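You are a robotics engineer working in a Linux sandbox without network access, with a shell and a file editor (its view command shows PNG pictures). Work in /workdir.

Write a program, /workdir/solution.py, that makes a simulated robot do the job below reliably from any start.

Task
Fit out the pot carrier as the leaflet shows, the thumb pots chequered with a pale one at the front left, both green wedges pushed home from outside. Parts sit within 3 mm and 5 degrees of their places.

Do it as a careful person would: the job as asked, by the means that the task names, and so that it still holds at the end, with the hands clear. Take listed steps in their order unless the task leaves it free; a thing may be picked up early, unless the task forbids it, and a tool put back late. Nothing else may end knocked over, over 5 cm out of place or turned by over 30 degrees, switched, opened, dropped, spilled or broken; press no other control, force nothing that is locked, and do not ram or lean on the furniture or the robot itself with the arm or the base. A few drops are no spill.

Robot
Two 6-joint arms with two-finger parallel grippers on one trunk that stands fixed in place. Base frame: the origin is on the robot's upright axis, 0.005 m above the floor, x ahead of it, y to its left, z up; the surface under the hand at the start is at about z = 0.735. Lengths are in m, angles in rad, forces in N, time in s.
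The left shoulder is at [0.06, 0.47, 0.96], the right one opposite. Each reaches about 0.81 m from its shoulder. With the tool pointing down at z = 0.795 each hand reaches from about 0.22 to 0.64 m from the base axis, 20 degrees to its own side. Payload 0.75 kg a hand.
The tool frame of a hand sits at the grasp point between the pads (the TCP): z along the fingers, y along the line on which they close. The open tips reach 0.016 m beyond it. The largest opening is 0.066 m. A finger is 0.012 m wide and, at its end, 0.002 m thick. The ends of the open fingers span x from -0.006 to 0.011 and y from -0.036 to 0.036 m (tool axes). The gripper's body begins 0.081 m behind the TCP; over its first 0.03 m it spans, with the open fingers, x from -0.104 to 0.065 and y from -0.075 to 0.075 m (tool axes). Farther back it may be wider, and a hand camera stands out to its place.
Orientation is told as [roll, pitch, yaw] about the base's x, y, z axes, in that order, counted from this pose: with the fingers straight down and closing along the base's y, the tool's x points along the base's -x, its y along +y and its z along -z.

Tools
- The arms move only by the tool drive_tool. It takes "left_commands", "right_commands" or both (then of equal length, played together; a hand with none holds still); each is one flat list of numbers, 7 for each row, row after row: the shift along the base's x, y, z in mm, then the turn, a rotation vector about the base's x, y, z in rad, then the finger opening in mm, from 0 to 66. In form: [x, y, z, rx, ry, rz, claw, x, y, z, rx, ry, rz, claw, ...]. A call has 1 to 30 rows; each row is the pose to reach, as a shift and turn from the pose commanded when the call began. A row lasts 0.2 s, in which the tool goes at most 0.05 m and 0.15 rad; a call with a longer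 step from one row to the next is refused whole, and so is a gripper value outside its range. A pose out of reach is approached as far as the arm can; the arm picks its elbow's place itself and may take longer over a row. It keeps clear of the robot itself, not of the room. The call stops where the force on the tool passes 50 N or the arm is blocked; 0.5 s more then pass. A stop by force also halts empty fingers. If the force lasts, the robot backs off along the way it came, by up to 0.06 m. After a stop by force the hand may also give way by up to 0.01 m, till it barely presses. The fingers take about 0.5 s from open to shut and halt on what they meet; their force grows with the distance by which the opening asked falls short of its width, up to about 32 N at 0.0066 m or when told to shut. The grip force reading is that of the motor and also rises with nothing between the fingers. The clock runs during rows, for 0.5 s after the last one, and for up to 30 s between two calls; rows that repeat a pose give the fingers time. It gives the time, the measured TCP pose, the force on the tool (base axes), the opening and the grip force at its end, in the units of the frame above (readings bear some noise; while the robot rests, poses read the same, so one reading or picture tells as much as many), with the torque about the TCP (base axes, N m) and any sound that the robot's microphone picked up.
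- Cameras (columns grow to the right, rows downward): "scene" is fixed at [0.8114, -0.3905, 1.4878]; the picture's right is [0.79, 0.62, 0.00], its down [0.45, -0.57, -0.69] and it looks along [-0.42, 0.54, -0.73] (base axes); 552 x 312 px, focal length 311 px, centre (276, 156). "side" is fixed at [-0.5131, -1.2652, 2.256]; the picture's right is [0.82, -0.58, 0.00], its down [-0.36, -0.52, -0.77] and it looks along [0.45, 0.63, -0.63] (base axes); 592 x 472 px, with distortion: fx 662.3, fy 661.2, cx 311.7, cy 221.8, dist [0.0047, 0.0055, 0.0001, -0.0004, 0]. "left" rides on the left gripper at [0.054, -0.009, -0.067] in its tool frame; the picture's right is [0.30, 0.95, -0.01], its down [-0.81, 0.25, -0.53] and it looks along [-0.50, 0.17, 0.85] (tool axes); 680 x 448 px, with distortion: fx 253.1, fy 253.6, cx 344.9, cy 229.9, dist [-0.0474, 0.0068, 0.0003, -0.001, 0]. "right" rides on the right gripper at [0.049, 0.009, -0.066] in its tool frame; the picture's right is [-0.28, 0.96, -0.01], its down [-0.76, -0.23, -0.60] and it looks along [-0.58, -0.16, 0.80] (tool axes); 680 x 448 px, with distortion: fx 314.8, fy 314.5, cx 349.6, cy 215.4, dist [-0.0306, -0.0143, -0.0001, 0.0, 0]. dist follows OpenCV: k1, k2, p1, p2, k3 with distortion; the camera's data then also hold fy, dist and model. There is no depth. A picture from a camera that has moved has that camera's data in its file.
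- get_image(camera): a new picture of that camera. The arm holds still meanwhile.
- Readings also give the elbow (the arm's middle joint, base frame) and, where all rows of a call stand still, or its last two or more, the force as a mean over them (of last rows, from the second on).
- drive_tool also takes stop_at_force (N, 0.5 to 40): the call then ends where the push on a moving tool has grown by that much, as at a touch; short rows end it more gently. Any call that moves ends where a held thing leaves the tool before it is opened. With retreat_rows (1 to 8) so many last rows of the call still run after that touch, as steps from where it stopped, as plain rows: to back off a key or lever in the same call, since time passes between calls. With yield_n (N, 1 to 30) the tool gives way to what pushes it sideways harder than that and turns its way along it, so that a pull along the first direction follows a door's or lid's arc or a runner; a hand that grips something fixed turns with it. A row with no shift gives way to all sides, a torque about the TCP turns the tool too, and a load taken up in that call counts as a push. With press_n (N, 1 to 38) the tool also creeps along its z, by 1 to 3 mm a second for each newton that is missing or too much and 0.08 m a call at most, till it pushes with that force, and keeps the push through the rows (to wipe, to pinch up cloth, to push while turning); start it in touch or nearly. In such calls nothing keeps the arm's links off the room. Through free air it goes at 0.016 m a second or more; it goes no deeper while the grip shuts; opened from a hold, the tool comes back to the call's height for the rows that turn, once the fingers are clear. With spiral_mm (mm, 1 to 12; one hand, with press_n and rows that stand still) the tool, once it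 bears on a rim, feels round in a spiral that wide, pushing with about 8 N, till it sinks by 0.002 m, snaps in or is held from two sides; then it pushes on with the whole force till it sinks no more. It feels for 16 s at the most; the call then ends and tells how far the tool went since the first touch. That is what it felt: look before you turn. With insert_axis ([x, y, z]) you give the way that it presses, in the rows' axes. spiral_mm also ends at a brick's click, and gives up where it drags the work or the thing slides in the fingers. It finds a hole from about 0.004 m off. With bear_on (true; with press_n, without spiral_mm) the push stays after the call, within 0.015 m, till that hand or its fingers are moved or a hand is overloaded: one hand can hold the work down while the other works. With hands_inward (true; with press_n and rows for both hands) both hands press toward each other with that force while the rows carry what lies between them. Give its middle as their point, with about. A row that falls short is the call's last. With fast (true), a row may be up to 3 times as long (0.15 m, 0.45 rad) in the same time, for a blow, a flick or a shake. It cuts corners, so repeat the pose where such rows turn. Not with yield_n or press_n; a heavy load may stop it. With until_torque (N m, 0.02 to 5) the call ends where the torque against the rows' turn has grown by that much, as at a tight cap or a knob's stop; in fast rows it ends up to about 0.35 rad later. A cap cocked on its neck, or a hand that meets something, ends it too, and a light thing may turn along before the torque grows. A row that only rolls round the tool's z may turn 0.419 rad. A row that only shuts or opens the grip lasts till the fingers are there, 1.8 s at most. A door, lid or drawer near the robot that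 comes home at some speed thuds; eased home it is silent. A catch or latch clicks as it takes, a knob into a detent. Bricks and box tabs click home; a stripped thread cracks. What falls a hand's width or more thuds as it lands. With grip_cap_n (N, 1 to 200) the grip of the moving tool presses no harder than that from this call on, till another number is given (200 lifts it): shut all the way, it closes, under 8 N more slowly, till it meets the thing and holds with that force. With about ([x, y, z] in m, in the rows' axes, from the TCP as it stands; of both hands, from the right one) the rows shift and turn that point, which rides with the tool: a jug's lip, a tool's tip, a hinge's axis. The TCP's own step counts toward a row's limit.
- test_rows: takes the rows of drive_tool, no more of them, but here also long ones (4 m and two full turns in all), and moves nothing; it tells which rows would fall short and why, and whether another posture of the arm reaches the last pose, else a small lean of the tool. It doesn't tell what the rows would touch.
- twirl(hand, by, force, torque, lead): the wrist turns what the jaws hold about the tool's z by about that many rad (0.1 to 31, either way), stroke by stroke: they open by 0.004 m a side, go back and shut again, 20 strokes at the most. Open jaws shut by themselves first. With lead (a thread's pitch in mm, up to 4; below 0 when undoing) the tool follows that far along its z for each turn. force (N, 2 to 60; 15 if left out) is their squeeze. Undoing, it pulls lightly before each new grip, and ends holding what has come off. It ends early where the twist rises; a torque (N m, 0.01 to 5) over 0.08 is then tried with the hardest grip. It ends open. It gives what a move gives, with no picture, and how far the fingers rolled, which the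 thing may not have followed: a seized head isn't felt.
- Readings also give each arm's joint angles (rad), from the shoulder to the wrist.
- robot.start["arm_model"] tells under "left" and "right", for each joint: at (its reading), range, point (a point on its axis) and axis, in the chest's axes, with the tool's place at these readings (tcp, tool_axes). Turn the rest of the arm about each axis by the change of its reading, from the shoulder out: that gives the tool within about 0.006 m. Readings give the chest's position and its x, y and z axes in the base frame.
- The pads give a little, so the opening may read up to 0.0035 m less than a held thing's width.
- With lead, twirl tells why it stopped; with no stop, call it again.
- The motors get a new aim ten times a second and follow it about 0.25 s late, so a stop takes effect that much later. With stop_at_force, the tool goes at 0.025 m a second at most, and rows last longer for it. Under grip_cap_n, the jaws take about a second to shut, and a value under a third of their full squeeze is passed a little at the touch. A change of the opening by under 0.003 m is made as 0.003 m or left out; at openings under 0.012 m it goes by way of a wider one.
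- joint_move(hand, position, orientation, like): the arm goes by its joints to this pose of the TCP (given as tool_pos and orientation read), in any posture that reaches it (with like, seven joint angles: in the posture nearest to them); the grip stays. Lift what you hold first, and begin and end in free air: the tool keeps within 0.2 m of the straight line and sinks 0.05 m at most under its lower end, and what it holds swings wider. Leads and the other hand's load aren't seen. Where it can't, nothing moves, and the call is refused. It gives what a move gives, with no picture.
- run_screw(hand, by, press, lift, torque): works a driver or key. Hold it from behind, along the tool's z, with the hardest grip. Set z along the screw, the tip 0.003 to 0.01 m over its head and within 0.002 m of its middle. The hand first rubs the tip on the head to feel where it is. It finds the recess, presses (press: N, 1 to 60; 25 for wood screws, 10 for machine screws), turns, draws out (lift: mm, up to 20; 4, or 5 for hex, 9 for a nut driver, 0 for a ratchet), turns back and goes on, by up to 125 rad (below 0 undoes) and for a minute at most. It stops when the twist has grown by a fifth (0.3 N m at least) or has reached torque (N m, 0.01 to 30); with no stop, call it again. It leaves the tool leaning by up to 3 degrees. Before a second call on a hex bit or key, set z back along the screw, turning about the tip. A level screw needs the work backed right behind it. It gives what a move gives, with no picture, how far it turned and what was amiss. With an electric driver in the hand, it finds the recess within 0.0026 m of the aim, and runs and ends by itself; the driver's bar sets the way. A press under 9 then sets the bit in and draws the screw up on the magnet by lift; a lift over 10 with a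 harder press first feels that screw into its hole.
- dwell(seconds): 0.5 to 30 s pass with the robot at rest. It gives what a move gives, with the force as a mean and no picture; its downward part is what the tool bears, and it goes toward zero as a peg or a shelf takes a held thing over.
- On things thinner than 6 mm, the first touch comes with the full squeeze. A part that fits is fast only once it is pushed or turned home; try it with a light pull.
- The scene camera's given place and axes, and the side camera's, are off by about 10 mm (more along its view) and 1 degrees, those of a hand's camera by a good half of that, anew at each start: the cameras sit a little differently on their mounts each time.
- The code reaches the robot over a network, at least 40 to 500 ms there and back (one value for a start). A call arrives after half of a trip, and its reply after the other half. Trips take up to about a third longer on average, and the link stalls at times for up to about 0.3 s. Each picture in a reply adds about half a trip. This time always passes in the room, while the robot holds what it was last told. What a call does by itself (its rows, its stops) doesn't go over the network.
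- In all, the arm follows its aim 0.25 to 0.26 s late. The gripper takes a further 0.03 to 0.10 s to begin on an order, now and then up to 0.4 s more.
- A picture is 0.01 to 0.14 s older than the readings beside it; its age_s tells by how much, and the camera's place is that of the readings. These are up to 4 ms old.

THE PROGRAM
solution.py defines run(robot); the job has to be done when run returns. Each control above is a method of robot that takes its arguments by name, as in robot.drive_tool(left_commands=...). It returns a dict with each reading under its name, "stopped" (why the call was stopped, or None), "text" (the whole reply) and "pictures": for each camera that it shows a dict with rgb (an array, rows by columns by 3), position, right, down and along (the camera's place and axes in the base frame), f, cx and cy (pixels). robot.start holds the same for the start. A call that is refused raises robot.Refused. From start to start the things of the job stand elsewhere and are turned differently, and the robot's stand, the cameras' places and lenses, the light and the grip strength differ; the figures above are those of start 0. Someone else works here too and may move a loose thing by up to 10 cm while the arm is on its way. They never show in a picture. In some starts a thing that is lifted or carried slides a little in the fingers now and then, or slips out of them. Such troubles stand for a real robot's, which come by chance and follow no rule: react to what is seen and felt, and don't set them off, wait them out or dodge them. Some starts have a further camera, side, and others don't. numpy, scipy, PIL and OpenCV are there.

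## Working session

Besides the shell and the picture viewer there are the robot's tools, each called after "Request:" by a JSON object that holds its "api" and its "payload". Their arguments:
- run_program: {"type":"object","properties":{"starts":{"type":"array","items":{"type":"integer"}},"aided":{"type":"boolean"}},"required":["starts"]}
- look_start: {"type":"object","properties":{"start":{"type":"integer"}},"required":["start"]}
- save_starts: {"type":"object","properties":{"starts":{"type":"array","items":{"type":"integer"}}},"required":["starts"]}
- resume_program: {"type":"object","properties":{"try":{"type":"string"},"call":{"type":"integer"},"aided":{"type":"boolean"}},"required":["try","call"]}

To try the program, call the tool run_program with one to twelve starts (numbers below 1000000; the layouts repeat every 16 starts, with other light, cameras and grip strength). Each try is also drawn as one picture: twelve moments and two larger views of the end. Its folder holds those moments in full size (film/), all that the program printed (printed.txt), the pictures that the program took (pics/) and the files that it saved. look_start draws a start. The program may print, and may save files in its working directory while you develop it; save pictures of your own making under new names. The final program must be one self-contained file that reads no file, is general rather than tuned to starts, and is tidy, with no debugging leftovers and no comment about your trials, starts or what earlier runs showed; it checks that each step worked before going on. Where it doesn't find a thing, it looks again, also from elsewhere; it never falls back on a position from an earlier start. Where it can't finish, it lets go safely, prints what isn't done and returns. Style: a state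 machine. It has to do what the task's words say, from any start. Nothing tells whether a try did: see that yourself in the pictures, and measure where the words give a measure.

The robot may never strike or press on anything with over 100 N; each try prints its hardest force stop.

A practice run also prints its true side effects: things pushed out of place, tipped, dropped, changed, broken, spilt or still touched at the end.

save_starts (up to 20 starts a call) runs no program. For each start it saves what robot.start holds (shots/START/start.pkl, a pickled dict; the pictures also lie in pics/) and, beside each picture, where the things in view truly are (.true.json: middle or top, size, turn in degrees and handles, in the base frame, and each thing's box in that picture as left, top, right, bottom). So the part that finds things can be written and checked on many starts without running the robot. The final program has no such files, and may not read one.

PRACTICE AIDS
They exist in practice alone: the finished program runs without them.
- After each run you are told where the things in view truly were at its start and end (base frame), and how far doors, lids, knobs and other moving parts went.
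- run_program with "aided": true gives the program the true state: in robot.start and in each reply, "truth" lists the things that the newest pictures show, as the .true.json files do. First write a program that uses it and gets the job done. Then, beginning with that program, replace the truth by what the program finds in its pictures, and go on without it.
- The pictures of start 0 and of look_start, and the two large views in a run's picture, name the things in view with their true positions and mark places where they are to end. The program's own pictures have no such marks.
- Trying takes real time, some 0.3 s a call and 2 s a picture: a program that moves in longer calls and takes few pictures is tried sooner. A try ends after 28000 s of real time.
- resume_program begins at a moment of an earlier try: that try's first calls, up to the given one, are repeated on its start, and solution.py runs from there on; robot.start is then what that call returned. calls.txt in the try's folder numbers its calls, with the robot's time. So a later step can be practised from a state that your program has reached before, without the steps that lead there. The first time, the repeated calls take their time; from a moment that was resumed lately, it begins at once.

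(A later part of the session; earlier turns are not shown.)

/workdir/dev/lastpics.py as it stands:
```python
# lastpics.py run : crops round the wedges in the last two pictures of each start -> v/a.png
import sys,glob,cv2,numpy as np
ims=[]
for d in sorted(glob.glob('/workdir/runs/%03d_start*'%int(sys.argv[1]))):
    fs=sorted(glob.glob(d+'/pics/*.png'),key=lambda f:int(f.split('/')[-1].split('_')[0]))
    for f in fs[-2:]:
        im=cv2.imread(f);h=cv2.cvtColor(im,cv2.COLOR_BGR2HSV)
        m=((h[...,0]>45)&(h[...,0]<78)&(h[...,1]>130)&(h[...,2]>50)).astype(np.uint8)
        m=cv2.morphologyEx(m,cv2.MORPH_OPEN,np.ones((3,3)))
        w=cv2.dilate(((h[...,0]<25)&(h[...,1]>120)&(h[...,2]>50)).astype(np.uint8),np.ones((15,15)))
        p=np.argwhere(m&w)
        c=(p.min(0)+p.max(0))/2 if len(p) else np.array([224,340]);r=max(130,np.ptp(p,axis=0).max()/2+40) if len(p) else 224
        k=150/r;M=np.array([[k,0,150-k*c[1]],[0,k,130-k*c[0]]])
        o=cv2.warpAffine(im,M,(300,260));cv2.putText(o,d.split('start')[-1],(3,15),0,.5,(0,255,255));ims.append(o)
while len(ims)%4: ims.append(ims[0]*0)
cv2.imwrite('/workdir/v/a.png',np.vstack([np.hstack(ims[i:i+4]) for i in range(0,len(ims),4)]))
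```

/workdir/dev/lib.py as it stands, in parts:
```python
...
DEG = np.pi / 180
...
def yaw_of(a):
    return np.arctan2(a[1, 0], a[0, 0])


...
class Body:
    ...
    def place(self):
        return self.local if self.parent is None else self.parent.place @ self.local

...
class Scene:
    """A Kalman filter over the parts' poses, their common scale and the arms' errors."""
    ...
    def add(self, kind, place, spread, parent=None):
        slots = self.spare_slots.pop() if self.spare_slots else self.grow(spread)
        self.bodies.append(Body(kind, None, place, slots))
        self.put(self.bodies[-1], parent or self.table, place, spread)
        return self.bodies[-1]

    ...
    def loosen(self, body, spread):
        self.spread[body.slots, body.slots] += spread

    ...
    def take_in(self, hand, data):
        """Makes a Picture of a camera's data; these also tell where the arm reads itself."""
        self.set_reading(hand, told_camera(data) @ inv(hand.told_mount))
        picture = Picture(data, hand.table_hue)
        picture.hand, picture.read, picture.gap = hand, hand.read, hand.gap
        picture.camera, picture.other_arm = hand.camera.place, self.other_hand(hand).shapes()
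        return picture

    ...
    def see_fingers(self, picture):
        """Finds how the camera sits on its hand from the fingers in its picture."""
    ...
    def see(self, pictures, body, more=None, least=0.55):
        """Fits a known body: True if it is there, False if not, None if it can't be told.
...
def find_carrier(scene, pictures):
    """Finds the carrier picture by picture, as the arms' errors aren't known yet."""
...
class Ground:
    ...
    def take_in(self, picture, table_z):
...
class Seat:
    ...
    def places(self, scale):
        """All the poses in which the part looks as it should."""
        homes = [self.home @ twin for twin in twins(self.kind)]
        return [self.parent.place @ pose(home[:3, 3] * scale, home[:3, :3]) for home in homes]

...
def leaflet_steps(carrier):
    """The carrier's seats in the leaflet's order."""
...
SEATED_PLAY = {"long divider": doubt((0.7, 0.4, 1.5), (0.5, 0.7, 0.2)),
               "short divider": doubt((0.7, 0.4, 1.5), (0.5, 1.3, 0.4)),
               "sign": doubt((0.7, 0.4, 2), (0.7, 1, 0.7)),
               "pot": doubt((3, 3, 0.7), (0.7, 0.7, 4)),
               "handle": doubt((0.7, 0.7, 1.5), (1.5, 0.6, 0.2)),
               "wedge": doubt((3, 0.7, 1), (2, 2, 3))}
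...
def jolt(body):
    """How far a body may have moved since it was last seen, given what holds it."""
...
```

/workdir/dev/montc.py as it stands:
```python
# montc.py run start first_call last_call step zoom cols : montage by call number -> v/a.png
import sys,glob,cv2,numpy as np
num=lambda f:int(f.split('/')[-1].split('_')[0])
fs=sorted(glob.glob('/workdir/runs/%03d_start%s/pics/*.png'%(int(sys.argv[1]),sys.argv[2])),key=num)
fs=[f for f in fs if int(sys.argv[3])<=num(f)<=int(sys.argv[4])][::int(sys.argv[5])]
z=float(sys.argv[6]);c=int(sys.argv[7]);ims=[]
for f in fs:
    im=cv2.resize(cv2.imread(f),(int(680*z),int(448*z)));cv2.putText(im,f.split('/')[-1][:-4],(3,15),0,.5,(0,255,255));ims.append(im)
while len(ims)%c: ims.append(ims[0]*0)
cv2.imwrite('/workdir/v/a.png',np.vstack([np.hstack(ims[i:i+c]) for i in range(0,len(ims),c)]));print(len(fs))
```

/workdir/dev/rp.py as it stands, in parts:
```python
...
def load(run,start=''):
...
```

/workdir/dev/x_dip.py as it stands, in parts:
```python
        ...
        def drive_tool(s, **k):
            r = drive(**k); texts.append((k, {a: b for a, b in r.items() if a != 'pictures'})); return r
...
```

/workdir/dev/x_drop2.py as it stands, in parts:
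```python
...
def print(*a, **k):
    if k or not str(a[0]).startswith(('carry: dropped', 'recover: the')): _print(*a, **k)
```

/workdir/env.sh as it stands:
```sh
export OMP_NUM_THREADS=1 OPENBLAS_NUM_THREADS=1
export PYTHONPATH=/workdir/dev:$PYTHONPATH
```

```bash
cd /workdir && cat src/h_eyes.py; grep -n "^def \|^class " src/e_search.py; grep -n "def refind_carrier" -A28 src/e_search.py; grep -n "def leaflet_steps" -A32 src/g_plan.py
```

```text
# ---------------------------------------------------------------- looking

def about_pinch(part, spread):
    """A covariance that is given at the finger ends, told in the held part's own axes."""
    carry = adjoint(inv(part.local) @ AT_PINCH)
    return carry @ spread @ carry.T


SEATED_PLAY = {"long divider": doubt((0.7, 0.4, 1.5), (0.5, 0.7, 0.2)),
               "short divider": doubt((0.7, 0.4, 1.5), (0.5, 1.3, 0.4)),
               "sign": doubt((0.7, 0.4, 2), (0.7, 1, 0.7)),
               "pot": doubt((3, 3, 0.7), (0.7, 0.7, 4)),
               "handle": doubt((0.7, 0.7, 1.5), (1.5, 0.6, 0.2)),
               "wedge": doubt((3, 0.7, 1), (2, 2, 3))}
PLAY_BETWEEN_PADS = {"long divider": (0.05, 0.1), "short divider": (0.05, 0.1), "sign": (0.03, 0.02)}


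def jolt(body):
    """How far a body may have moved since it was last seen, given what holds it."""
    if body.askew:
        half, to_middle = (body.solid.high - body.solid.low) / 2, adjoint(pose(body.solid.middle))
        levers = np.sqrt(half @ half - half ** 2)
        return to_middle @ doubt(3, 3 * MM / levers / DEG) @ to_middle.T
    if isinstance(body.parent, Hand):
        across, tilt = PLAY_BETWEEN_PADS.get(body.kind, (0.3, 2))
        return about_pinch(body, doubt((3, across, 3), (tilt, 4, tilt)))
    if body.kind == "carrier":
        return doubt((3, 3, 0.05), (0.02, 0.02, 1.2))
    if body.kind == "stand":
        return doubt(0.5, 0.1)
    if body.parent.kind == "stand":
        return doubt((0.7, 0.5, 0.4), (0.3, 0.3, 0.5))
    if body.parent.kind == "carrier":
        return SEATED_PLAY[body.kind]
    return in_own_axes(doubt((5, 5, 0.3), (0.15, 0.15, min(8, 0.25 / body.solid.radius))), body.place)


class Eyes:
    """Takes the hand cameras to where they can see, and keeps the scene up to date."""

    SPOTS = {"left": ((0.33, 0.18), (0.5, 0.1), (0.58, 0.25), (0.66, 0.44), (0.5, 0.5), (0.31, 0.48)),
             "right": ((0.33, -0.12), (0.55, -0.12), (0.52, 0.12), (0.35, 0.1))}

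    def __init__(self, scene, arms):
        self.scene, self.arms = scene, arms
        self.random = np.random.default_rng(0)

    def look(self, hand, *focus, wide=False, second=None):
        """Takes a picture and fits the bodies in focus; if wide, all the others nearby too.

        A second hand adds its picture of the same moment.
        """
        scene, pictures = self.scene, [self.arms[h].snap() for h in (hand, second) if h]
        bases = [body.parent for body in focus if body.parent in scene.bodies]
        focus = list(dict.fromkeys([*bases, *focus]))
        near = [body for body in scene.bodies if wide and body not in focus
                and np.linalg.norm((body.place - pictures[0].camera)[:3, 3]) < 0.42]
        for body in scene.bodies:
            body.fits = []
        for body in sorted(focus + near, key=lambda body: body.kind != "carrier"):
            body.seen = scene.see(pictures, body, jolt(body) if body in focus else None)
            if body.seen is False:
                body.seen = scene.see(pictures, body, jolt(body) * (6 if body in focus else 1))
            if body.seen:
                body.misses = 0
            elif sum(fit.count for fit in body.fits) > 80:
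                body.misses += 1
        if wide:
            self.map_ground(pictures)
        return pictures[0]

    def map_ground(self, pictures):
        for picture in pictures:
            self.scene.ground.take_in(picture, self.scene.table_z)
        for body in self.scene.bodies:
            if not isinstance(body.parent, Hand):
                self.scene.ground.account_for(self.scene.shape(body), RACK * (body.kind in SLATS))

    def go_see(self, hand, points, distance, slant, **wishes):
        """Takes a hand to a viewpoint; False if there is none within its reach."""
        arm = self.arms[hand]
        if not self.scene.held_by(hand):
            arm.open_aloft(OPEN)
        tool = viewpoint(self.scene, arm, points, distance, slant, **wishes)
        return tool is not None and arm.travel(tool)

    def make_room(self, hand):
        """Sends the other hand out of the way; where this one hems it in, this one goes first."""
        other = self.arms[self.scene.other_hand(hand)]
        if not other.park() and self.arms[hand].park():
            other.park()

    def scan(self, hand, spots):
        """Pictures of the table round each spot, from changing sides."""
        pictures, sides = [], []
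        self.make_room(hand)
        for x, y in spots:
            middle = np.array([x, y, self.scene.table_z + 0.02])
            points = middle + np.array(list(itertools.product((-0.07, 0, 0.07), (-0.1, 0, 0.1), (0,))))
            if self.go_see(hand, points, 0.33, 25, floor=0.23, unlike=[middle + s for s in sides[-2:]]):
                pictures.append(self.look(hand, wide=True))
                sides.append(pictures[-1].camera[:3, 3] - middle)
        return pictures

    def scan_table(self, scatter=0.0):
        return [picture for name, spots in self.SPOTS.items() for picture in self.scan(
            self.scene.hands[name], self.random.normal(spots, scatter))]

    def nearest_hand(self, point):
        return min(self.arms, key=lambda hand: np.linalg.norm(hand.chain.shoulder - point))

    def scan_round(self, point):
        hand, turn = self.nearest_hand(point), self.random.uniform(0, 2 * np.pi)
        return self.scan(hand, [(point + rot_z(turn + k * np.pi / 2)[:, 0] * 0.06)[:2]
                                for k in range(4)])

    def settle(self, pictures):
        """Maps the ground anew from pictures that were taken before the arms' errors were known."""
        scene = self.scene
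        scene.ground = Ground(scene.own_width)
        with scene.looking_back():
            for picture in pictures:
                scene.recall(picture)
        self.map_ground(pictures)
        scene.ground.find_wall()

    def find_missing(self, pictures, earlier_searches=0, lost_kinds=()):
        """Searches the pictures for all the parts that aren't known, less strictly each time."""
        scene, least = self.scene, 0.72 - 0.02 * earlier_searches
        with scene.looking_back():
            for kind in COUNTS:
                if kind == "sign" and not scene.of_kind("stand"):
                    for stand in find_parts(scene, pictures, "sign in stand", 1, least):
                        stand.kind = "stand"
                        scene.add(kind, shifted(stand.place, UP * STAND_FLOOR * MM),
                                  doubt((0.7, 0.4, 0.4), (1.5, 0.3, 0.5)), stand)
                elif kind != "sign" and scene.missing(kind):
                    find_parts(scene, pictures, kind, scene.missing(kind), least)
            for kind in COUNTS:
                if kind in lost_kinds and scene.missing(kind):
                    find_parts(scene, pictures, kind, scene.missing(kind), least, fallen=True)
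        self.map_ground([])

    def go_see_part(self, hand, part, place, distance, slant, **wishes):
        outline = self.scene.shape(part, place).outline()
        outline = outline[outline[:, 2] >= np.median(outline[:, 2])]
        return self.go_see(hand, outline[::max(1, len(outline) // 24)], distance, slant, but=[part],
                           facing=place[:3, 1] if part.kind in SLATS else None, **wishes)

    def inspect(self, hand, part, views, also=()):
        """Looks at a part from that many sides; whether it showed."""
        eyes, shown = [], 0
        for _ in range(views + 1):
            distance = 0.15 + 0.6 * part.solid.radius
            if shown < views and self.go_see_part(hand, part, part.place, distance, 35, unlike=eyes):
                picture = self.look(hand, part, *also, wide=True)
                eyes.append(picture.camera[:3, 3])
                shown += bool(part.seen)
        return shown > 0
13:def covered(picture, shapes):
27:class Search:
121:def explain(scene, picture, but=()):
125:def find_carrier(scene, pictures):
154:def fullest_views(scene, pictures, kind, place, but=()):
162:def support(scene, pictures, kind, place, but=()):
169:def fitted_askew(scene, pictures, kind, place):
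181:def lettering(views, place):
191:def lettering_up(scene, pictures, place):
200:def fallen_places(scene, pictures, kind):
211:def refind_carrier(scene, pictures, carrier):
233:def is_vacant(scene, kind, place):
242:def find_parts(scene, pictures, kind, number, least, fallen=False):
211:def refind_carrier(scene, pictures, carrier):
212-    """Finds the carrier after it was moved, with all that it holds; whether it showed."""
213-    load = [body for body in scene.bodies if carrier in (body, body.parent)]
214-    for picture in pictures:
215-        scene.recall(picture)
216-        explain(scene, picture, load)
217-    best, most = None, 0.62
218-    for place in Search(scene, pictures, "carrier", np.eye(3), 3).best(8, np.pi):
219-        place = place @ (HALF_TURN if place[:3, 0] @ carrier.place[:3, 0] < 0 else np.eye(4))
220-        with scene.supposing(carrier, place):
221-            share = support(scene, pictures, "carrier", place, [carrier])
222-        if share > most:
223-            best, most = place, share
224-    if best is None:
225-        return False
226-    scene.put(carrier, scene.table, best, doubt((3, 3, 0.05), (0.02, 0.02, 2)))
227-    for picture in pictures:
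228-        scene.recall(picture)
229-        scene.see([picture], carrier, least=0.62)
230-    return True
231-
232-
233-def is_vacant(scene, kind, place):
234-    shape = Shape(SOLIDS[kind], place, scene.scale)
235-    core = apply(place, (shape.solid.points - shape.solid.outward * 2.4 * MM)[::7] * scene.scale)
236-    others = scene.shapes(scene.of_kind("stand") if kind == "sign" else ())
237-    return (all(np.mean(other.solid.depth(other.own(core)) > 0) < 0.1 for other in others)
238-            and all(np.linalg.norm(scene.shape(twin).middle - shape.middle) > 0.016
239-                    for twin in scene.of_kind(kind)))
43:def leaflet_steps(carrier):
44-    """The carrier's seats in the leaflet's order."""
45-    def seat(name, kind, x, y, z, yaw, *gates, **more):
46-        return Seat(name, kind, carrier, flat_pose(x * MM, y * MM, z * MM, yaw), gates, **more)
47-
48-    seats = [seat("long divider", "long divider", 0, 0, FLOOR, 0, RIM - FLOOR)]
49-    for name, x in (("middle", 0), ("left", -PITCH), ("right", PITCH)):
50-        seats.append(seat(name + " short divider", "short divider", x, 0, FLOOR, np.pi / 2,
51-                          RIM - FLOOR, NOTCH))
52-    seats.append(seat("sign", "sign", 0, SIGN_SLOT, FLOOR, 0, RIM - FLOOR))
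53-    for pale, column in itertools.product((True, False), range(4)):
54-        front = (column % 2 == 0) == pale
55-        name = f"{'pale' if pale else 'dark'} pot {column + 1} at the {'front' if front else 'back'}"
56-        seats.append(seat(name, "pot", (column - 1.5) * PITCH, PITCH / (-2 if front else 2), FLOOR,
57-                          0, pale=pale))
58-    seats.append(seat("handle", "handle", 0, 0, SHOULDER_TOP, 0, TENON_TOP - 1 - SHOULDER_TOP))
59-    for name, side in (("left", -1), ("right", 1)):
60-        seats.append(seat(name + " wedge", "wedge", side * (POST_OUT + WEDGE_NECK), 0,
61-                          SHOULDER_TOP + HANDLE_THICK, np.pi * (side > 0), 27.1, way=(side, 0, 0)))
62-    return seats
63-
64-
65-PINCH = np.array([TIP_MIDDLE, 0, TIP - 4]) * MM
66-AT_PINCH = pose(PINCH)
67-
68-
69-class Purpose(enum.Enum):
70-    CARRY = enum.auto()
71-    TOW = enum.auto()
72-    SLIDE = enum.auto()
73-    HAND_OVER = enum.auto()
74-
75-
```

```bash
cd /workdir && . ./env.sh && cat > dev/track.py <<'E'
# track.py run start first last : tracks the carrier (and pots from 'first' on) through a final run's pictures
import sys,glob,json,pickle,cv2,numpy as np
sys.path.insert(0,'/workdir/dev')
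from lib import *
run,st,first,last=int(sys.argv[1]),sys.argv[2],int(sys.argv[3]),int(sys.argv[4])
num=lambda f:int(f.split('/')[-1].split('_')[0])
fs=[f for f in sorted(glob.glob('/workdir/runs/%03d_start%s/pics/*.png'%(run,st)),key=num) if 'left' in f or 'right' in f]
scene=Scene(pickle.load(open('/workdir/shots/%s/start.pkl'%st,'rb')))
def pic(f):
    d=json.load(open(f[:-3]+'json'));d['rgb']=cv2.imread(f)[...,::-1].copy()
    return scene.take_in(scene.hands['left' if 'left' in f.split('/')[-1] else 'right'],d)
ps=[]
for f in fs[:12]:
    p=pic(f)
    if num(f)==0: scene.see_fingers(p);p.hand.table_hue=p.table_hue
    ps.append(p)
car=find_carrier(scene,ps);del ps
pots=[];old=None
for f in fs[12:]:
    if num(f)>last: break
    if num(f)>=first and not pots:
        for s in leaflet_steps(car):
            if s.kind!='wedge':
                b=scene.add(s.kind,s.places(scene.scale)[0],SEATED_PLAY[s.kind]/4,car)
                if s.kind=='pot': pots.append((b,b.local.copy()))
    p=pic(f);p.other_arm=[]
    scene.loosen(car,jolt(car)/100)
    r=scene.see([p],car,jolt(car),0.45)
    if r is False: r=scene.see([p],car,jolt(car)*8,0.45)
    if r is False and num(f)>=first: r=scene.see([p],car,jolt(car)*40,0.5)
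    now=np.r_[car.place[:2,3]*1000,yaw_of(car.place)/DEG]
    txt=''
    for b,l in pots:
        rr=scene.see([p],b,jolt(b)) if r else None
        o=(b.local-l)[:2,3]*1000;txt+=' %3.0f,%2.0f'%tuple(o) if rr else '    .  '
    if old is None or np.abs(now-old).max()>2.5 or pots:
        print(f.split('/')[-1][:-4],r,np.round(now,1),'%.2f'%car.fits[0].share if car.fits else '',txt,flush=True);old=now
E
timeout 560 python3 dev/track.py 40 245 805 972
```

```text
Traceback (most recent call last):
  File "/workdir/dev/track.py", line 17, in <module>
    car=find_carrier(scene,ps);del ps
  File "/workdir/dev/lib.py", line 1219, in find_carrier
    for place in Search(scene, [picture], "carrier", np.eye(3), 6).best(3, np.pi):
                 ~~~~~~~~~~~~~~~~~~~~~~~~~~~~~~~~~~~~~~~~~~~~~~~~~~~~~~^^^^^^^^^^
  File "/workdir/dev/lib.py", line 1192, in best
    places = self._roomy_places(period)
  File "/workdir/dev/lib.py", line 1160, in _roomy_places
    filled = np.array([np.pad(self._filled(spots, self.within[level_of == k, 2].mean()), rim)
                              ~~~~~~~~~~~~^^^^^^^^^^^^^^^^^^^^^^^^^^^^^^^^^^^^^^^^^^^^^
  File "/workdir/dev/lib.py", line 1152, in _filled
    on_table = self.scene.ground.in_the_open(spots, 0.025 + self.breadth / 2)
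  File "/workdir/dev/lib.py", line 1393, in in_the_open
    return (near & ndimage.binary_dilation(self.table_top()))[self.cells(spots)]
                                           ~~~~~~~~~~~~~~^^
  File "/workdir/dev/lib.py", line 1388, in table_top
    return cv2.fillConvexPoly(bare, cv2.convexHull(cv2.findNonZero(bare)), 1) > 0
                                    ~~~~~~~~~~~~~~^^^^^^^^^^^^^^^^^^^^^^^
cv2.error: OpenCV(4.12.0) /io/opencv/modules/imgproc/src/convhull.cpp:143: error: (-215:Assertion failed) total >= 0 && (depth == CV_32F || depth == CV_32S) in function 'convexHull'
```

```bash
cd /workdir && . ./env.sh && sed -i 's/^    ps.append(p)$/    ps.append(p);scene.ground.take_in(p,scene.table_z)/' dev/track.py && timeout 560 python3 dev/track.py 40 245 805 972
```

```text
032_left True [517.7 149.3 -98.3] 0.55 
192_left True [520.6 147.6 -98.3] 0.69 
242_left True [513.4 147.7 -94.7] 0.65 
244_left True [508.7 148.9 -90.9] 0.65 
806_left True [507.8 148.  -90.8] 0.80     .     1,-1  -0,-0    .      .     1,-0    .      .  
807_right True [507.7 148.  -90.7] 0.86    1,-0   1,-1  -0,-0   1, 1   0, 0   1,-0   0, 1   1, 0
809_left True [507.8 147.9 -90.7] 0.77     .     1,-1  -0,-0    .      .     1,-0    .      .  
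810_right True [507.7 147.9 -90.7] 0.86    1,-0   1,-1  -0,-0   1, 1   0, 0   1,-0   0, 1   1, 0
813_left True [507.7 147.9 -90.7] 0.76     .     1,-1  -1,-0    .      .     1,-0    .      .  
814_right True [507.6 147.9 -90.6] 0.87    1,-0   1,-1  -1,-0   1, 1   0, 0   1,-0   0, 1   1, 0
816_left True [507.6 148.  -90.6] 0.77     .     1,-1  -1,-0    .      .     1,-0    .      .  
817_right True [507.5 148.  -90.6] 0.87    1,-0   1,-1  -1, 0   1, 1   0, 0   1,-0   0, 1   1, 0
821_left True [507.9 148.1 -90.5] 0.83    2,-3   0,-5   5,-6    .      .     6,-3    .      .  
822_right True [508.2 148.5 -90.4] 0.84    2,-3   0,-5   5,-6   0, 0   0,-6   6,-3  -1,-0   4,-7
825_left True [508.2 148.5 -90.4] 0.85     .     0,-5   5,-6    .      .     6,-3  -1,-1    .  
827_left True [508.9 148.3 -90.4] 0.60     .      .      .      .      .      .      .      .  
829_left False [508.9 148.3 -90.4] 0.38     .      .      .      .      .      .      .      .  
831_left False [508.9 148.3 -90.4] 0.35     .      .      .      .      .      .      .      .  
834_left True [509.1 148.6 -90.4] 0.52     .      .      .      .      .      .      .      .  
836_left True [508.9 148.9 -90.3] 0.58     .     0,-5    .     0,-1   1,-7    .    -1,-1    .  
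839_left False [508.9 148.9 -90.3] 0.44     .      .      .      .      .      .      .      .  
840_right True [509.1 148.9 -90.3] 0.86    2,-4   1,-4   5,-6   0,-1   1,-6   6,-3  -1,-1    .  
844_left True [509.  148.8 -90.3] 0.56     .     1,-4    .     0,-1    .      .    -1,-1    .  
845_right True [509.  148.9 -90.3] 0.86    2,-4   1,-4   5,-6   0,-1   1,-6   6,-3  -1,-1    .  
847_left True [509.  148.8 -90.3] 0.63     .     1,-4    .     0,-1    .      .    -1,-1    .  
848_right True [508.9 148.8 -90.3] 0.85    2,-4   1,-4   5,-6   0,-1   1,-6   6,-3  -1,-1    .  
850_left True [509.1 148.8 -90.3] 0.69     .     1,-4    .     0,-2    .      .    -1,-1    .  
851_right True [508.9 148.8 -90.3] 0.85    2,-4   1,-4   5,-6   0,-2   1,-6   6,-3  -1,-1    .  
853_left True [509.  148.9 -90.3] 0.71     .     1,-4    .     0,-2    .      .    -1,-1    .  
854_right True [508.9 148.8 -90.3] 0.84    2,-4   1,-4   5,-6   0,-2   1,-6   6,-3  -1,-1    .  
858_left True [508.8 148.8 -90.3] 0.74    2,-4   1,-4    .     0,-2   1,-6    .    -1,-1    .  
859_right True [508.8 148.8 -90.2] 0.83    2,-4   1,-4   5,-6   0,-2   1,-6   6,-3  -1,-1    .  
864_left True [508.6 148.6 -90.3] 0.95    2,-4   1,-4    .      .     1,-6   6,-3    .      .  
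866_left True [508.5 148.6 -90.3] 0.76     .      .      .      .      .      .      .      .  
868_left None [508.5 148.6 -90.3]      .      .      .      .      .      .      .      .  
870_left None [508.5 148.6 -90.3]      .      .      .      .      .      .      .      .  
873_left True [508.4 148.3 -90.2] 0.70     .      .      .      .      .      .      .      .  
875_left True [508.2 148.4 -90.3] 0.92     .      .     5,-6   0,-2    .      .    -1,-1   4,-7
880_left True [508.1 148.4 -90.4] 0.87    2,-4   1,-4   5,-6   0,-2    .     6,-3  -1,-1   4,-7
882_left True [508.1 148.5 -90.3] 0.90     .     1,-4   5,-6   0,-2    .     6,-3  -1,-1   4,-7
884_left True [508.1 148.4 -90.3] 0.90    2,-4   1,-4   5,-6   0,-2   1,-6   6,-3  -1,-1   4,-7
886_left True [508.1 148.5 -90.3] 0.89    2,-4    .      .     0,-2    .     6,-3    .     4,-7
888_left True [508.1 148.6 -90.3] 0.85     .      .     5,-6   0,-2    .      .    -1,-1   4,-7
890_left True [508.1 148.6 -90.4] 0.91     .      .     3,-6   0,-2    .     6,-3    .     4,-7
892_left True [508.1 148.7 -90.4] 0.52     .      .      .      .      .      .      .      .  
894_left False [508.1 148.7 -90.4] 0.35     .      .      .      .      .      .      .      .  
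897_left True [507.9 148.8 -90.4] 0.48     .      .      .      .      .      .      .      .  
899_left True [508.  148.7 -90.4] 0.93     .      .      .     0,-2    .      .      .     4,-7
901_left True [508.  148.8 -90.4] 0.99     .      .      .      .      .      .      .      .  
904_left True [508.  148.8 -90.4] 0.98     .      .      .      .      .      .      .      .  
906_left True [507.9 148.9 -90.4] 0.99     .      .      .      .      .      .      .      .  
910_left True [508.1 148.7 -90.5] 0.97     .      .      .      .      .      .      .      .  
914_right True [508.  149.  -90.4] 0.86     .      .     4,-6    .      .      .      .     4,-8
916_right None [508.  148.8 -90.4]      .      .      .      .      .      .      .      .  
918_right None [508.  148.8 -90.4]      .      .      .      .      .      .      .      .  
920_right None [508.  148.8 -90.4]      .      .      .      .      .      .      .      .  
922_right None [508.  148.8 -90.4]      .      .      .      .      .      .      .      .  
924_right None [508.  148.8 -90.4]      .      .      .      .      .      .      .      .  
927_right True [508.1 149.5 -90.4] 1.00     .      .      .      .      .      .      .      .  
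929_right True [508.2 149.5 -90.4] 0.83     .      .     4,-7   1,-1    .      .      .     5,-8
932_right True [508.2 149.5 -90.3] 0.92     .      .      .     1,-1    .      .      .     5,-8
933_left True [508.4 149.4 -90.3] 0.90     .      .      .     1,-1    .      .      .      .  
936_right True [508.4 149.4 -90.3] 0.90     .      .      .     1,-1    .      .      .     5,-8
937_left True [508.5 149.3 -90.3] 0.88     .      .      .     1,-1    .      .      .      .  
939_right True [508.4 149.3 -90.3] 0.87     .      .     4,-7   1,-1    .      .      .     5,-8
940_left True [508.5 149.2 -90.3] 0.85     .      .      .     1,-1    .      .      .      .  
942_right True [508.6 149.6 -90.2] 0.83     .      .     4,-7   1,-1    .      .      .     5,-8
943_left True [508.8 149.6 -90.2] 0.82     .      .      .     1,-1    .      .      .      .  
945_right True [509.  149.8 -90.1] 0.79     .      .     4,-7   1,-1    .      .    -1,-1   5,-8
946_left True [509.2 150.  -90.1] 0.71     .      .      .     1,-1    .      .      .      .  
950_right True [509.1 150.3 -90. ] 0.79     .      .     5,-7   1,-1    .      .    -1,-1   5,-8
951_left True [509.4 150.3 -90. ] 0.78     .      .      .     1,-1    .      .      .      .  
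954_left True [509.1 149.9 -89.9] 0.85    2,-4   1,-4   4,-7   1,-1   1,-6   6,-3  -1,-1   5,-7
956_left True [509.  149.7 -89.9] 0.90    2,-4   1,-4   5,-7   1,-1   1,-6   6,-3  -1,-1   4,-7
959_left True [509.2 149.7 -89.9] 0.91    2,-4   1,-4    .      .     1,-6   6,-3  -1,-2    .  
961_left True [509.1 149.7 -89.9] 0.93    2,-4   1,-4   5,-7   1,-1   1,-6   6,-3  -1,-1    .  
963_left True [509.  149.6 -90. ] 0.94    2,-4   1,-4   5,-7  -0,-1   1,-6   6,-3  -1,-1   4,-7
966_left True [509.3 149.7 -90. ] 0.87    2,-4   1,-4   5,-6   0,-1   1,-6   6,-3  -1,-1   4,-7
968_left True [509.1 149.7 -89.9] 0.94    2,-4   1,-4   5,-7   0,-1   1,-6   6,-3  -1,-1   4,-7
970_left True [509.2 149.6 -89.9] 0.85    2,-4   1,-4   5,-7   1,-1   1,-6   6,-3  -1,-1   4,-7
972_left True [509.2 149.7 -89.9] 0.90    2,-4   1,-4    .      .     1,-6   6,-3  -1,-1    .  
```

```bash
cd /workdir && . ./env.sh && python3 dev/montc.py 40 245 797 848 1 0.42 5; for n in 806 809 813 816 821 825 827; do for f in runs/040_start245/pics/${n}_*.json; do echo $n $(cut -c1-150 $f); done; done 2>/dev/null
```

```text
28
806 {"position": [0.5202, 0.1591, 0.9658], "right": [-0.9455, -0.3245, 0.0261], "down": [-0.271, 0.8289, 0.4894], "along": [-0.1805, 0.4556, -0.8717], "f"
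809 {"position": [0.5207, 0.1591, 0.9658], "right": [-0.944, -0.329, 0.025], "down": [-0.2756, 0.8278, 0.4885], "along": [-0.1814, 0.4542, -0.8722], "f":
813 {"position": [0.5203, 0.1593, 0.9673], "right": [-0.945, -0.3259, 0.0294], "down": [-0.2701, 0.8278, 0.4917], "along": [-0.1846, 0.4567, -0.8703], "f"
816 {"position": [0.5207, 0.1597, 0.965], "right": [-0.9429, -0.3319, 0.0267], "down": [-0.2772, 0.827, 0.489], "along": [-0.1844, 0.4537, -0.8718], "f":
821 {"position": [0.5189, 0.1586, 1.008], "right": [-0.9426, -0.3319, 0.0345], "down": [-0.276, 0.8337, 0.4783], "along": [-0.1876, 0.4413, -0.8775], "f":
825 {"position": [0.2925, 0.1667, 1.0082], "right": [0.847, 0.5231, -0.0949], "down": [0.4449, -0.5998, 0.6651], "along": [0.291, -0.6055, -0.7407], "f":
827 {"position": [0.2905, 0.1709, 0.861], "right": [0.8522, 0.5201, -0.0563], "down": [0.4227, -0.6211, 0.66], "along": [0.3082, -0.5862, -0.7492], "f": 3
```

View /workdir/v/a.png

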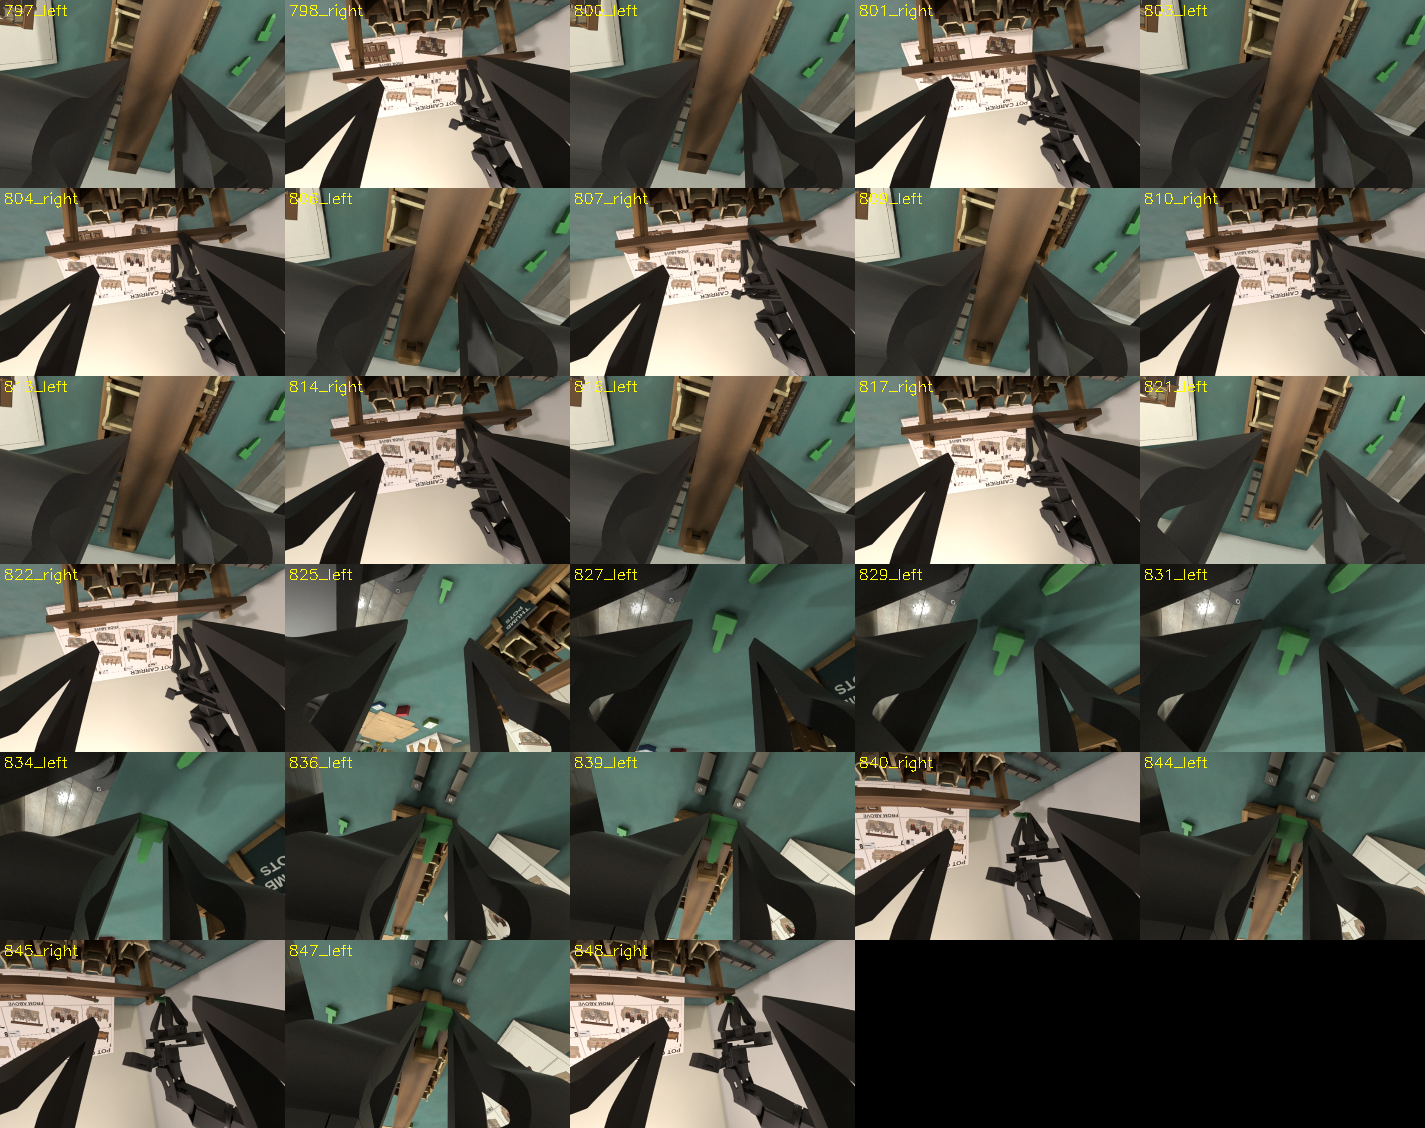

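```bash
cd /workdir && . ./env.sh && cp solution.py dev/sol_040.py && python3 - <<'E'
import glob
num=lambda f:int(f.split('/')[-1].split('_')[0])
fs=[f for f in sorted(glob.glob('runs/040_start245/pics/*.png'),key=num) if num(f)>0]
calls=[l.split() for l in open('runs/040_start245/calls.txt')]
g=[c for c in calls if c[-1]=='get_image']
print(len(fs),len(g))
for f,c in zip(fs,g):
    if 800<=num(f)<=826: print(f.split('/')[-1],c)
E
sed -n 762,782p runs/040_start245/calls.txt | tr '\n' '|'; cat dev/x_open.py | head -50; python3 dev/lastpics.py 40
```

```text
468 468
800_left.png ['747', '1294.5', 's', 'get_image']
801_right.png ['748', '1294.8', 's', 'get_image']
803_left.png ['750', '1297.5', 's', 'get_image']
804_right.png ['751', '1297.7', 's', 'get_image']
806_left.png ['753', '1300.0', 's', 'get_image']
807_right.png ['754', '1300.3', 's', 'get_image']
809_left.png ['756', '1302.0', 's', 'get_image']
810_right.png ['757', '1302.4', 's', 'get_image']
813_left.png ['759', '1304.1', 's', 'get_image']
814_right.png ['760', '1304.3', 's', 'get_image']
816_left.png ['762', '1306.2', 's', 'get_image']
817_right.png ['763', '1306.5', 's', 'get_image']
821_left.png ['767', '1311.8', 's', 'get_image']
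822_right.png ['768', '1312.0', 's', 'get_image']
825_left.png ['771', '1324.7', 's', 'get_image']
762 1306.2 s get_image|763 1306.5 s get_image|764 1308.3 s drive_tool|765 1309.9 s drive_tool|766 1311.6 s drive_tool|767 1311.8 s get_image|768 1312.0 s get_image|769 1319.0 s drive_tool|770 1324.5 s drive_tool|771 1324.7 s get_image|772 1327.0 s drive_tool|773 1327.2 s get_image|774 1329.2 s drive_tool|775 1329.4 s get_image|776 1330.7 s drive_tool|777 1330.8 s get_image|778 1332.8 s drive_tool|779 1334.4 s drive_tool|780 1334.6 s get_image|781 1339.3 s drive_tool|782 1339.6 s get_image|import numpy as np
STEPS = STEPS_HERE
def run(robot):
    P=lambda e:np.array([t['centre'] for t in e['truth'] if 'thumb pot' in t['name']]).reshape(-1,3)*1000
    A=P(robot.start)
    for claws in STEPS:
        r=robot.drive_tool(left_commands=[v for c in claws for v in (0,0,0,0,0,0,c)])
        print(claws,r['left_finger_gap'],np.linalg.norm(P(r)[None]-A[:,None],axis=2).min(1).round(1),[t['tilt'] for t in r['truth'] if 'thumb pot' in t['name']])
```

View /workdir/v/a.png

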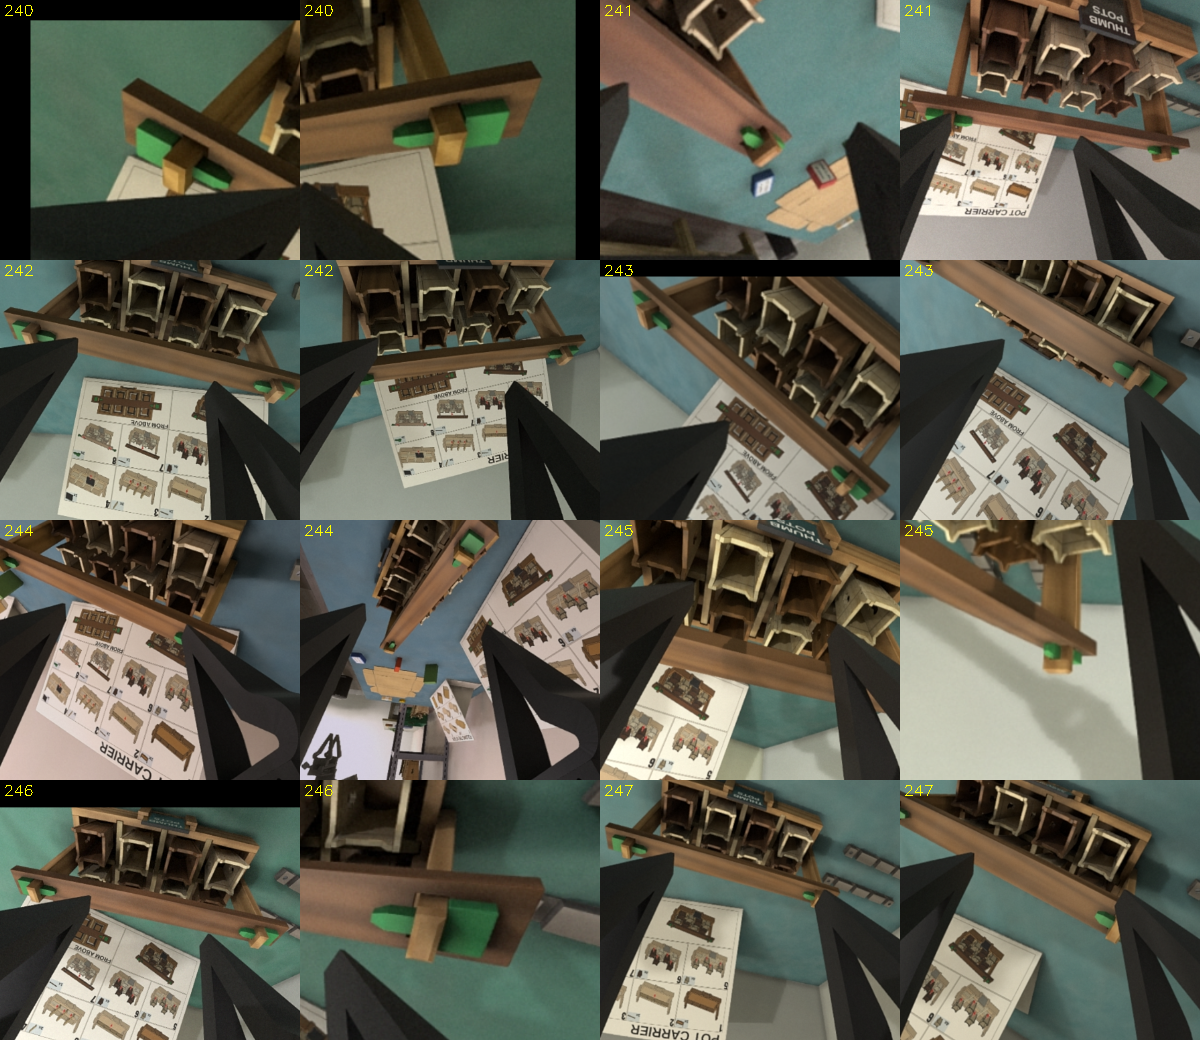

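```bash
cd /workdir && cat > dev/x_open2.py <<'E'
import numpy as np
STEPS = STEPS_HERE
def show(tag,e):
    T=e['truth'];c=[t for t in T if t['name']=='pot carrier'][0];h=[t for t in T if 'handle' in t['name']][0]
    P=np.array([t['centre'] for t in T if 'thumb pot' in t['name']]).reshape(-1,3)*1000
    print(tag,e['left_finger_gap'],e['left_wrist_force'],e['left_tool_pos'],'car',c['centre'],c.get('tilt'),'h',h['centre'],h.get('tilt'),(P-np.array(c['centre'])*1000)[:,:2].round().astype(int).tolist())
def run(robot):
    show('start',robot.start);g=robot.start['left_finger_gap']*1000
    for claws in STEPS:
        r=robot.drive_tool(left_commands=[v for c,z in claws for v in (0,0,z,0,0,0,g+c)])
        show(claws[-1],r);print(r['text'][-200:] if 'sound' in r['text'].lower() or 'hear' in r['text'].lower() else '')
E
sed 's/STEPS_HERE/[[(12,0)]*4,[(12,z) for z in (0,10,20,30,40)]]/' dev/x_open2.py > solution.py
```

```text
(no output)
```

Request:
{"api": "resume_program", "payload": {"try": "040_start245", "call": 764, "aided": true}}

```text
start 245: the program ran to its end; ended at 1312 s after 2 calls; force stops 0; side effects: none; picture: runs/042_start245/film.png
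truly, at the start (base frame, m): pot carrier middle [0.515, 0.149, 0.824], turned -98.0 degrees; long divider middle [0.512, 0.335, 0.765], turned -6.0 degrees; black sign middle [0.355, 0.418, 0.778], turned -96.0 degrees; short divider middle [0.609, 0.156, 0.761], turned -98.0 degrees; short divider middle [0.698, 0.359, 0.761], turned -115.0 degrees; short divider middle [0.546, 0.512, 0.761], turned 166.0 degrees; pale thumb pot middle [0.324, -0.107, 0.78], turned -98.0 degrees; dark thumb pot middle [0.572, -0.104, 0.78], turned -74.0 degrees; dark thumb pot middle [0.388, -0.176, 0.78], turned 62.0 degrees; pale thumb pot middle [0.4, -0.092, 0.78], turned -104.0 degrees; pale thumb pot middle [0.498, -0.059, 0.78], turned -127.0 degrees; dark thumb pot middle [0.504, -0.19, 0.78], turned -83.0 degrees; dark thumb pot middle [0.58, -0.208, 0.78], turned -123.0 degrees; pale thumb pot middle [0.398, -0.268, 0.78], turned -107.0 degrees; carrier handle middle [0.403, 0.132, 0.752], turned -95.0 degrees; locking wedge middle [0.319, 0.183, 0.75], turned -106.0 degrees
truly, at the end (base frame, m): pot carrier middle [0.505, 0.147, 0.824], turned -90.0 degrees; long divider middle [0.51, 0.147, 0.769], turned -91.0 degrees; black sign middle [0.439, 0.147, 0.782], turned -90.0 degrees; short divider middle [0.509, 0.086, 0.769], turned -1.0 degrees; short divider middle [0.511, 0.209, 0.769], turned 179.0 degrees; short divider middle [0.51, 0.147, 0.769], turned 179.0 degrees; pale thumb pot middle [0.476, 0.238, 0.788], turned 85.0 degrees; dark thumb pot middle [0.471, 0.05, 0.788], turned -91.0 degrees; dark thumb pot middle [0.476, 0.172, 0.788], turned 96.0 degrees; pale thumb pot middle [0.537, 0.178, 0.788], turned -89.0 degrees; pale thumb pot middle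 [0.54, 0.053, 0.788], turned 94.0 degrees; dark thumb pot middle [0.536, 0.239, 0.788], turned 93.0 degrees; dark thumb pot middle [0.54, 0.117, 0.788], turned -88.0 degrees; pale thumb pot middle [0.472, 0.112, 0.788], turned -90.0 degrees; carrier handle middle [0.509, 0.147, 0.877], turned 90.0 degrees; locking wedge middle [0.319, 0.183, 0.75], turned -106.0 degrees
start 0.033 [2.5, -1.2, -1.3] [0.5101, 0.1926, 0.8918] car [0.505, 0.147, 0.824] 0 h [0.509, 0.147, 0.878] 0 [[-29, 91], [-22, -97], [-29, 25], [32, 31], [35, -94], [31, 92], [35, -30], [-33, -35]]
(12, 0) 0.045 [2.2, -1.0, -0.7] [0.5101, 0.1925, 0.892] car [0.505, 0.147, 0.824] 0 h [0.509, 0.147, 0.877] 0 [[-29, 91], [-34, -97], [-29, 25], [32, 31], [35, -94], [31, 92], [35, -30], [-33, -35]]

(12, 40) 0.045 [0.9, -1.0, -1.9] [0.5076, 0.1932, 0.9228] car [0.505, 0.147, 0.824] 0 h [0.509, 0.147, 0.877] 0 [[-29, 91], [-34, -97], [-29, 25], [32, 31], [35, -94], [31, 92], [35, -30], [-33, -35]]
```

```bash
cd /workdir && sed 's/STEPS_HERE/[[(-33,0)]*2,[(-33,1)]*2,[(-33,1)]*2,[(-33,1)]*2,[(-33,1)]*2,[(-33,1)]*2,[(-33,1)]*2,[(12,0)]*4]/; s/g+c)/max(0,g+c))/' dev/x_open2.py > solution.py
```

```text
(no output)
```

Request:
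{"api": "resume_program", "payload": {"try": "040_start245", "call": 763, "aided": true}}

```text
start 245: the program ran to its end; ended at 1316 s after 8 calls; force stops 0; side effects: the hand isn't clear of carrier handle; picture: runs/043_start245/film.png
truly, at the start (base frame, m): pot carrier middle [0.515, 0.149, 0.824], turned -98.0 degrees; long divider middle [0.512, 0.335, 0.765], turned -6.0 degrees; black sign middle [0.355, 0.418, 0.778], turned -96.0 degrees; short divider middle [0.609, 0.156, 0.761], turned -98.0 degrees; short divider middle [0.698, 0.359, 0.761], turned -115.0 degrees; short divider middle [0.546, 0.512, 0.761], turned 166.0 degrees; pale thumb pot middle [0.324, -0.107, 0.78], turned -98.0 degrees; dark thumb pot middle [0.572, -0.104, 0.78], turned -74.0 degrees; dark thumb pot middle [0.388, -0.176, 0.78], turned 62.0 degrees; pale thumb pot middle [0.4, -0.092, 0.78], turned -104.0 degrees; pale thumb pot middle [0.498, -0.059, 0.78], turned -127.0 degrees; dark thumb pot middle [0.504, -0.19, 0.78], turned -83.0 degrees; dark thumb pot middle [0.58, -0.208, 0.78], turned -123.0 degrees; pale thumb pot middle [0.398, -0.268, 0.78], turned -107.0 degrees; carrier handle middle [0.403, 0.132, 0.752], turned -95.0 degrees; locking wedge middle [0.319, 0.183, 0.75], turned -106.0 degrees
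truly, at the end (base frame, m): pot carrier middle [0.504, 0.146, 0.824], turned -91.0 degrees; long divider middle [0.509, 0.146, 0.769], turned -91.0 degrees; black sign middle [0.438, 0.147, 0.782], turned -91.0 degrees; short divider middle [0.508, 0.084, 0.769], turned 0.0 degrees; short divider middle [0.51, 0.208, 0.769], turned 179.0 degrees; short divider middle [0.509, 0.146, 0.769], turned 179.0 degrees; pale thumb pot middle [0.478, 0.238, 0.788], turned 89.0 degrees; dark thumb pot middle [0.477, 0.052, 0.788], turned -91.0 degrees; dark thumb pot middle [0.478, 0.177, 0.788], turned 89.0 degrees; pale thumb pot middle [0.54, 0.176, 0.788], turned -91.0 degrees; pale thumb pot middle [0.54, 0.052, 0.788], turned 89.0 degrees; dark thumb pot middle [0.541, 0.238, 0.788], turned 90.0 degrees; dark thumb pot middle [0.54, 0.115, 0.788], turned -91.0 degrees; pale thumb pot middle [0.477, 0.116, 0.788], turned -91.0 degrees; carrier handle middle [0.509, 0.147, 0.877], turned 90.0 degrees; locking wedge middle [0.319, 0.183, 0.75], turned -106.0 degrees
start 0.033 [1.8, -0.4, 6.7] [0.5099, 0.1935, 0.8906] car [0.504, 0.146, 0.824] 0 h [0.509, 0.147, 0.877] 0 [[-26, 92], [-27, -94], [-26, 31], [36, 30], [36, -94], [37, 92], [36, -31], [-27, -30]]
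(-33, 0) 0.033 [2.1, -0.9, 6.5] [0.5099, 0.1934, 0.8906] car [0.504, 0.146, 0.824] 0 h [0.509, 0.147, 0.877] 0 [[-26, 92], [-27, -94], [-26, 31], [36, 30], [36, -94], [37, 92], [36, -31], [-27, -30]]

(-33, 1) 0.033 [1.8, -0.7, 6.6] [0.51, 0.1934, 0.8906] car [0.504, 0.146, 0.824] 0 h [0.509, 0.147, 0.877] 0 [[-26, 92], [-27, -94], [-26, 31], [36, 30], [36, -94], [37, 92], [36, -31], [-27, -30]]

(-33, 1) 0.033 [2.8, -0.4, 6.8] [0.51, 0.1934, 0.8906] car [0.504, 0.146, 0.824] 0 h [0.509, 0.147, 0.877] 0 [[-26, 92], [-27, -94], [-26, 31], [36, 30], [36, -94], [37, 92], [36, -31], [-27, -30]]

(-33, 1) 0.033 [2.7, -0.8, 5.6] [0.51, 0.1934, 0.8907] car [0.504, 0.146, 0.824] 0 h [0.509, 0.147, 0.877] 0 [[-26, 92], [-27, -94], [-26, 31], [36, 30], [36, -94], [37, 92], [36, -31], [-27, -30]]

(-33, 1) 0.033 [-1.8, 1.1, 4.1] [0.5099, 0.1934, 0.8907] car [0.504, 0.146, 0.824] 0 h [0.509, 0.147, 0.877] 0 [[-26, 92], [-27, -94], [-26, 31], [36, 30], [36, -94], [37, 92], [36, -31], [-27, -30]]

(-33, 1) 0.033 [-1.8, 0.3, 3.4] [0.5099, 0.1934, 0.8907] car [0.504, 0.146, 0.824] 0 h [0.509, 0.147, 0.877] 0 [[-26, 92], [-27, -94], [-26, 31], [36, 30], [36, -94], [37, 92], [36, -31], [-27, -30]]

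(-33, 1) 0.033 [1.5, -0.8, 3.8] [0.5099, 0.1934, 0.8907] car [0.504, 0.146, 0.824] 0 h [0.509, 0.147, 0.877] 0 [[-26, 92], [-27, -94], [-26, 31], [36, 30], [36, -94], [37, 92], [36, -31], [-27, -30]]

(12, 0) 0.045 [-2.8, 1.8, -0.2] [0.5081, 0.1949, 0.8905] car [0.504, 0.146, 0.824] 0 h [0.509, 0.147, 0.877] 0 [[-26, 92], [-27, -94], [-26, 31], [36, 30], [36, -94], [37, 92], [36, -31], [-27, -30]]
```

```bash
cd /workdir && cat > solution.py <<'E'
import numpy as np
def pots(e):
    T=e['truth'];c=[t for t in T if t['name']=='pot carrier'][0]
    return (np.array([t['centre'] for t in T if 'thumb pot' in t['name']])-c['centre'])*1000,c,[t for t in T if 'handle' in t['name']][0]
def run(robot):
    A=pots(robot.start)[0]
    for s in [(0,0,6),(0,0,3),(0,0,2),(0,0,2),(0,0,0),(0,0,-13),(2,0,12),(0,0,0),(-2,0,-12),(4,0,12),(0,0,0),(-4,0,-12),(4,0,0),(0,0,0),(3,0,0),(0,0,0)]:
        r=robot.drive_tool(left_commands=[*s,0,0,0,0]*2)
        P,c,h=pots(r)
        print(s,r['left_wrist_force'],r['left_tool_pos'],c['centre'],c['tilt'],h['centre'][2],np.abs(P-A).max().round() if len(P)==len(A) else '?')
        if len(P)==len(A): A=P
E
```

```text
(no output)
```

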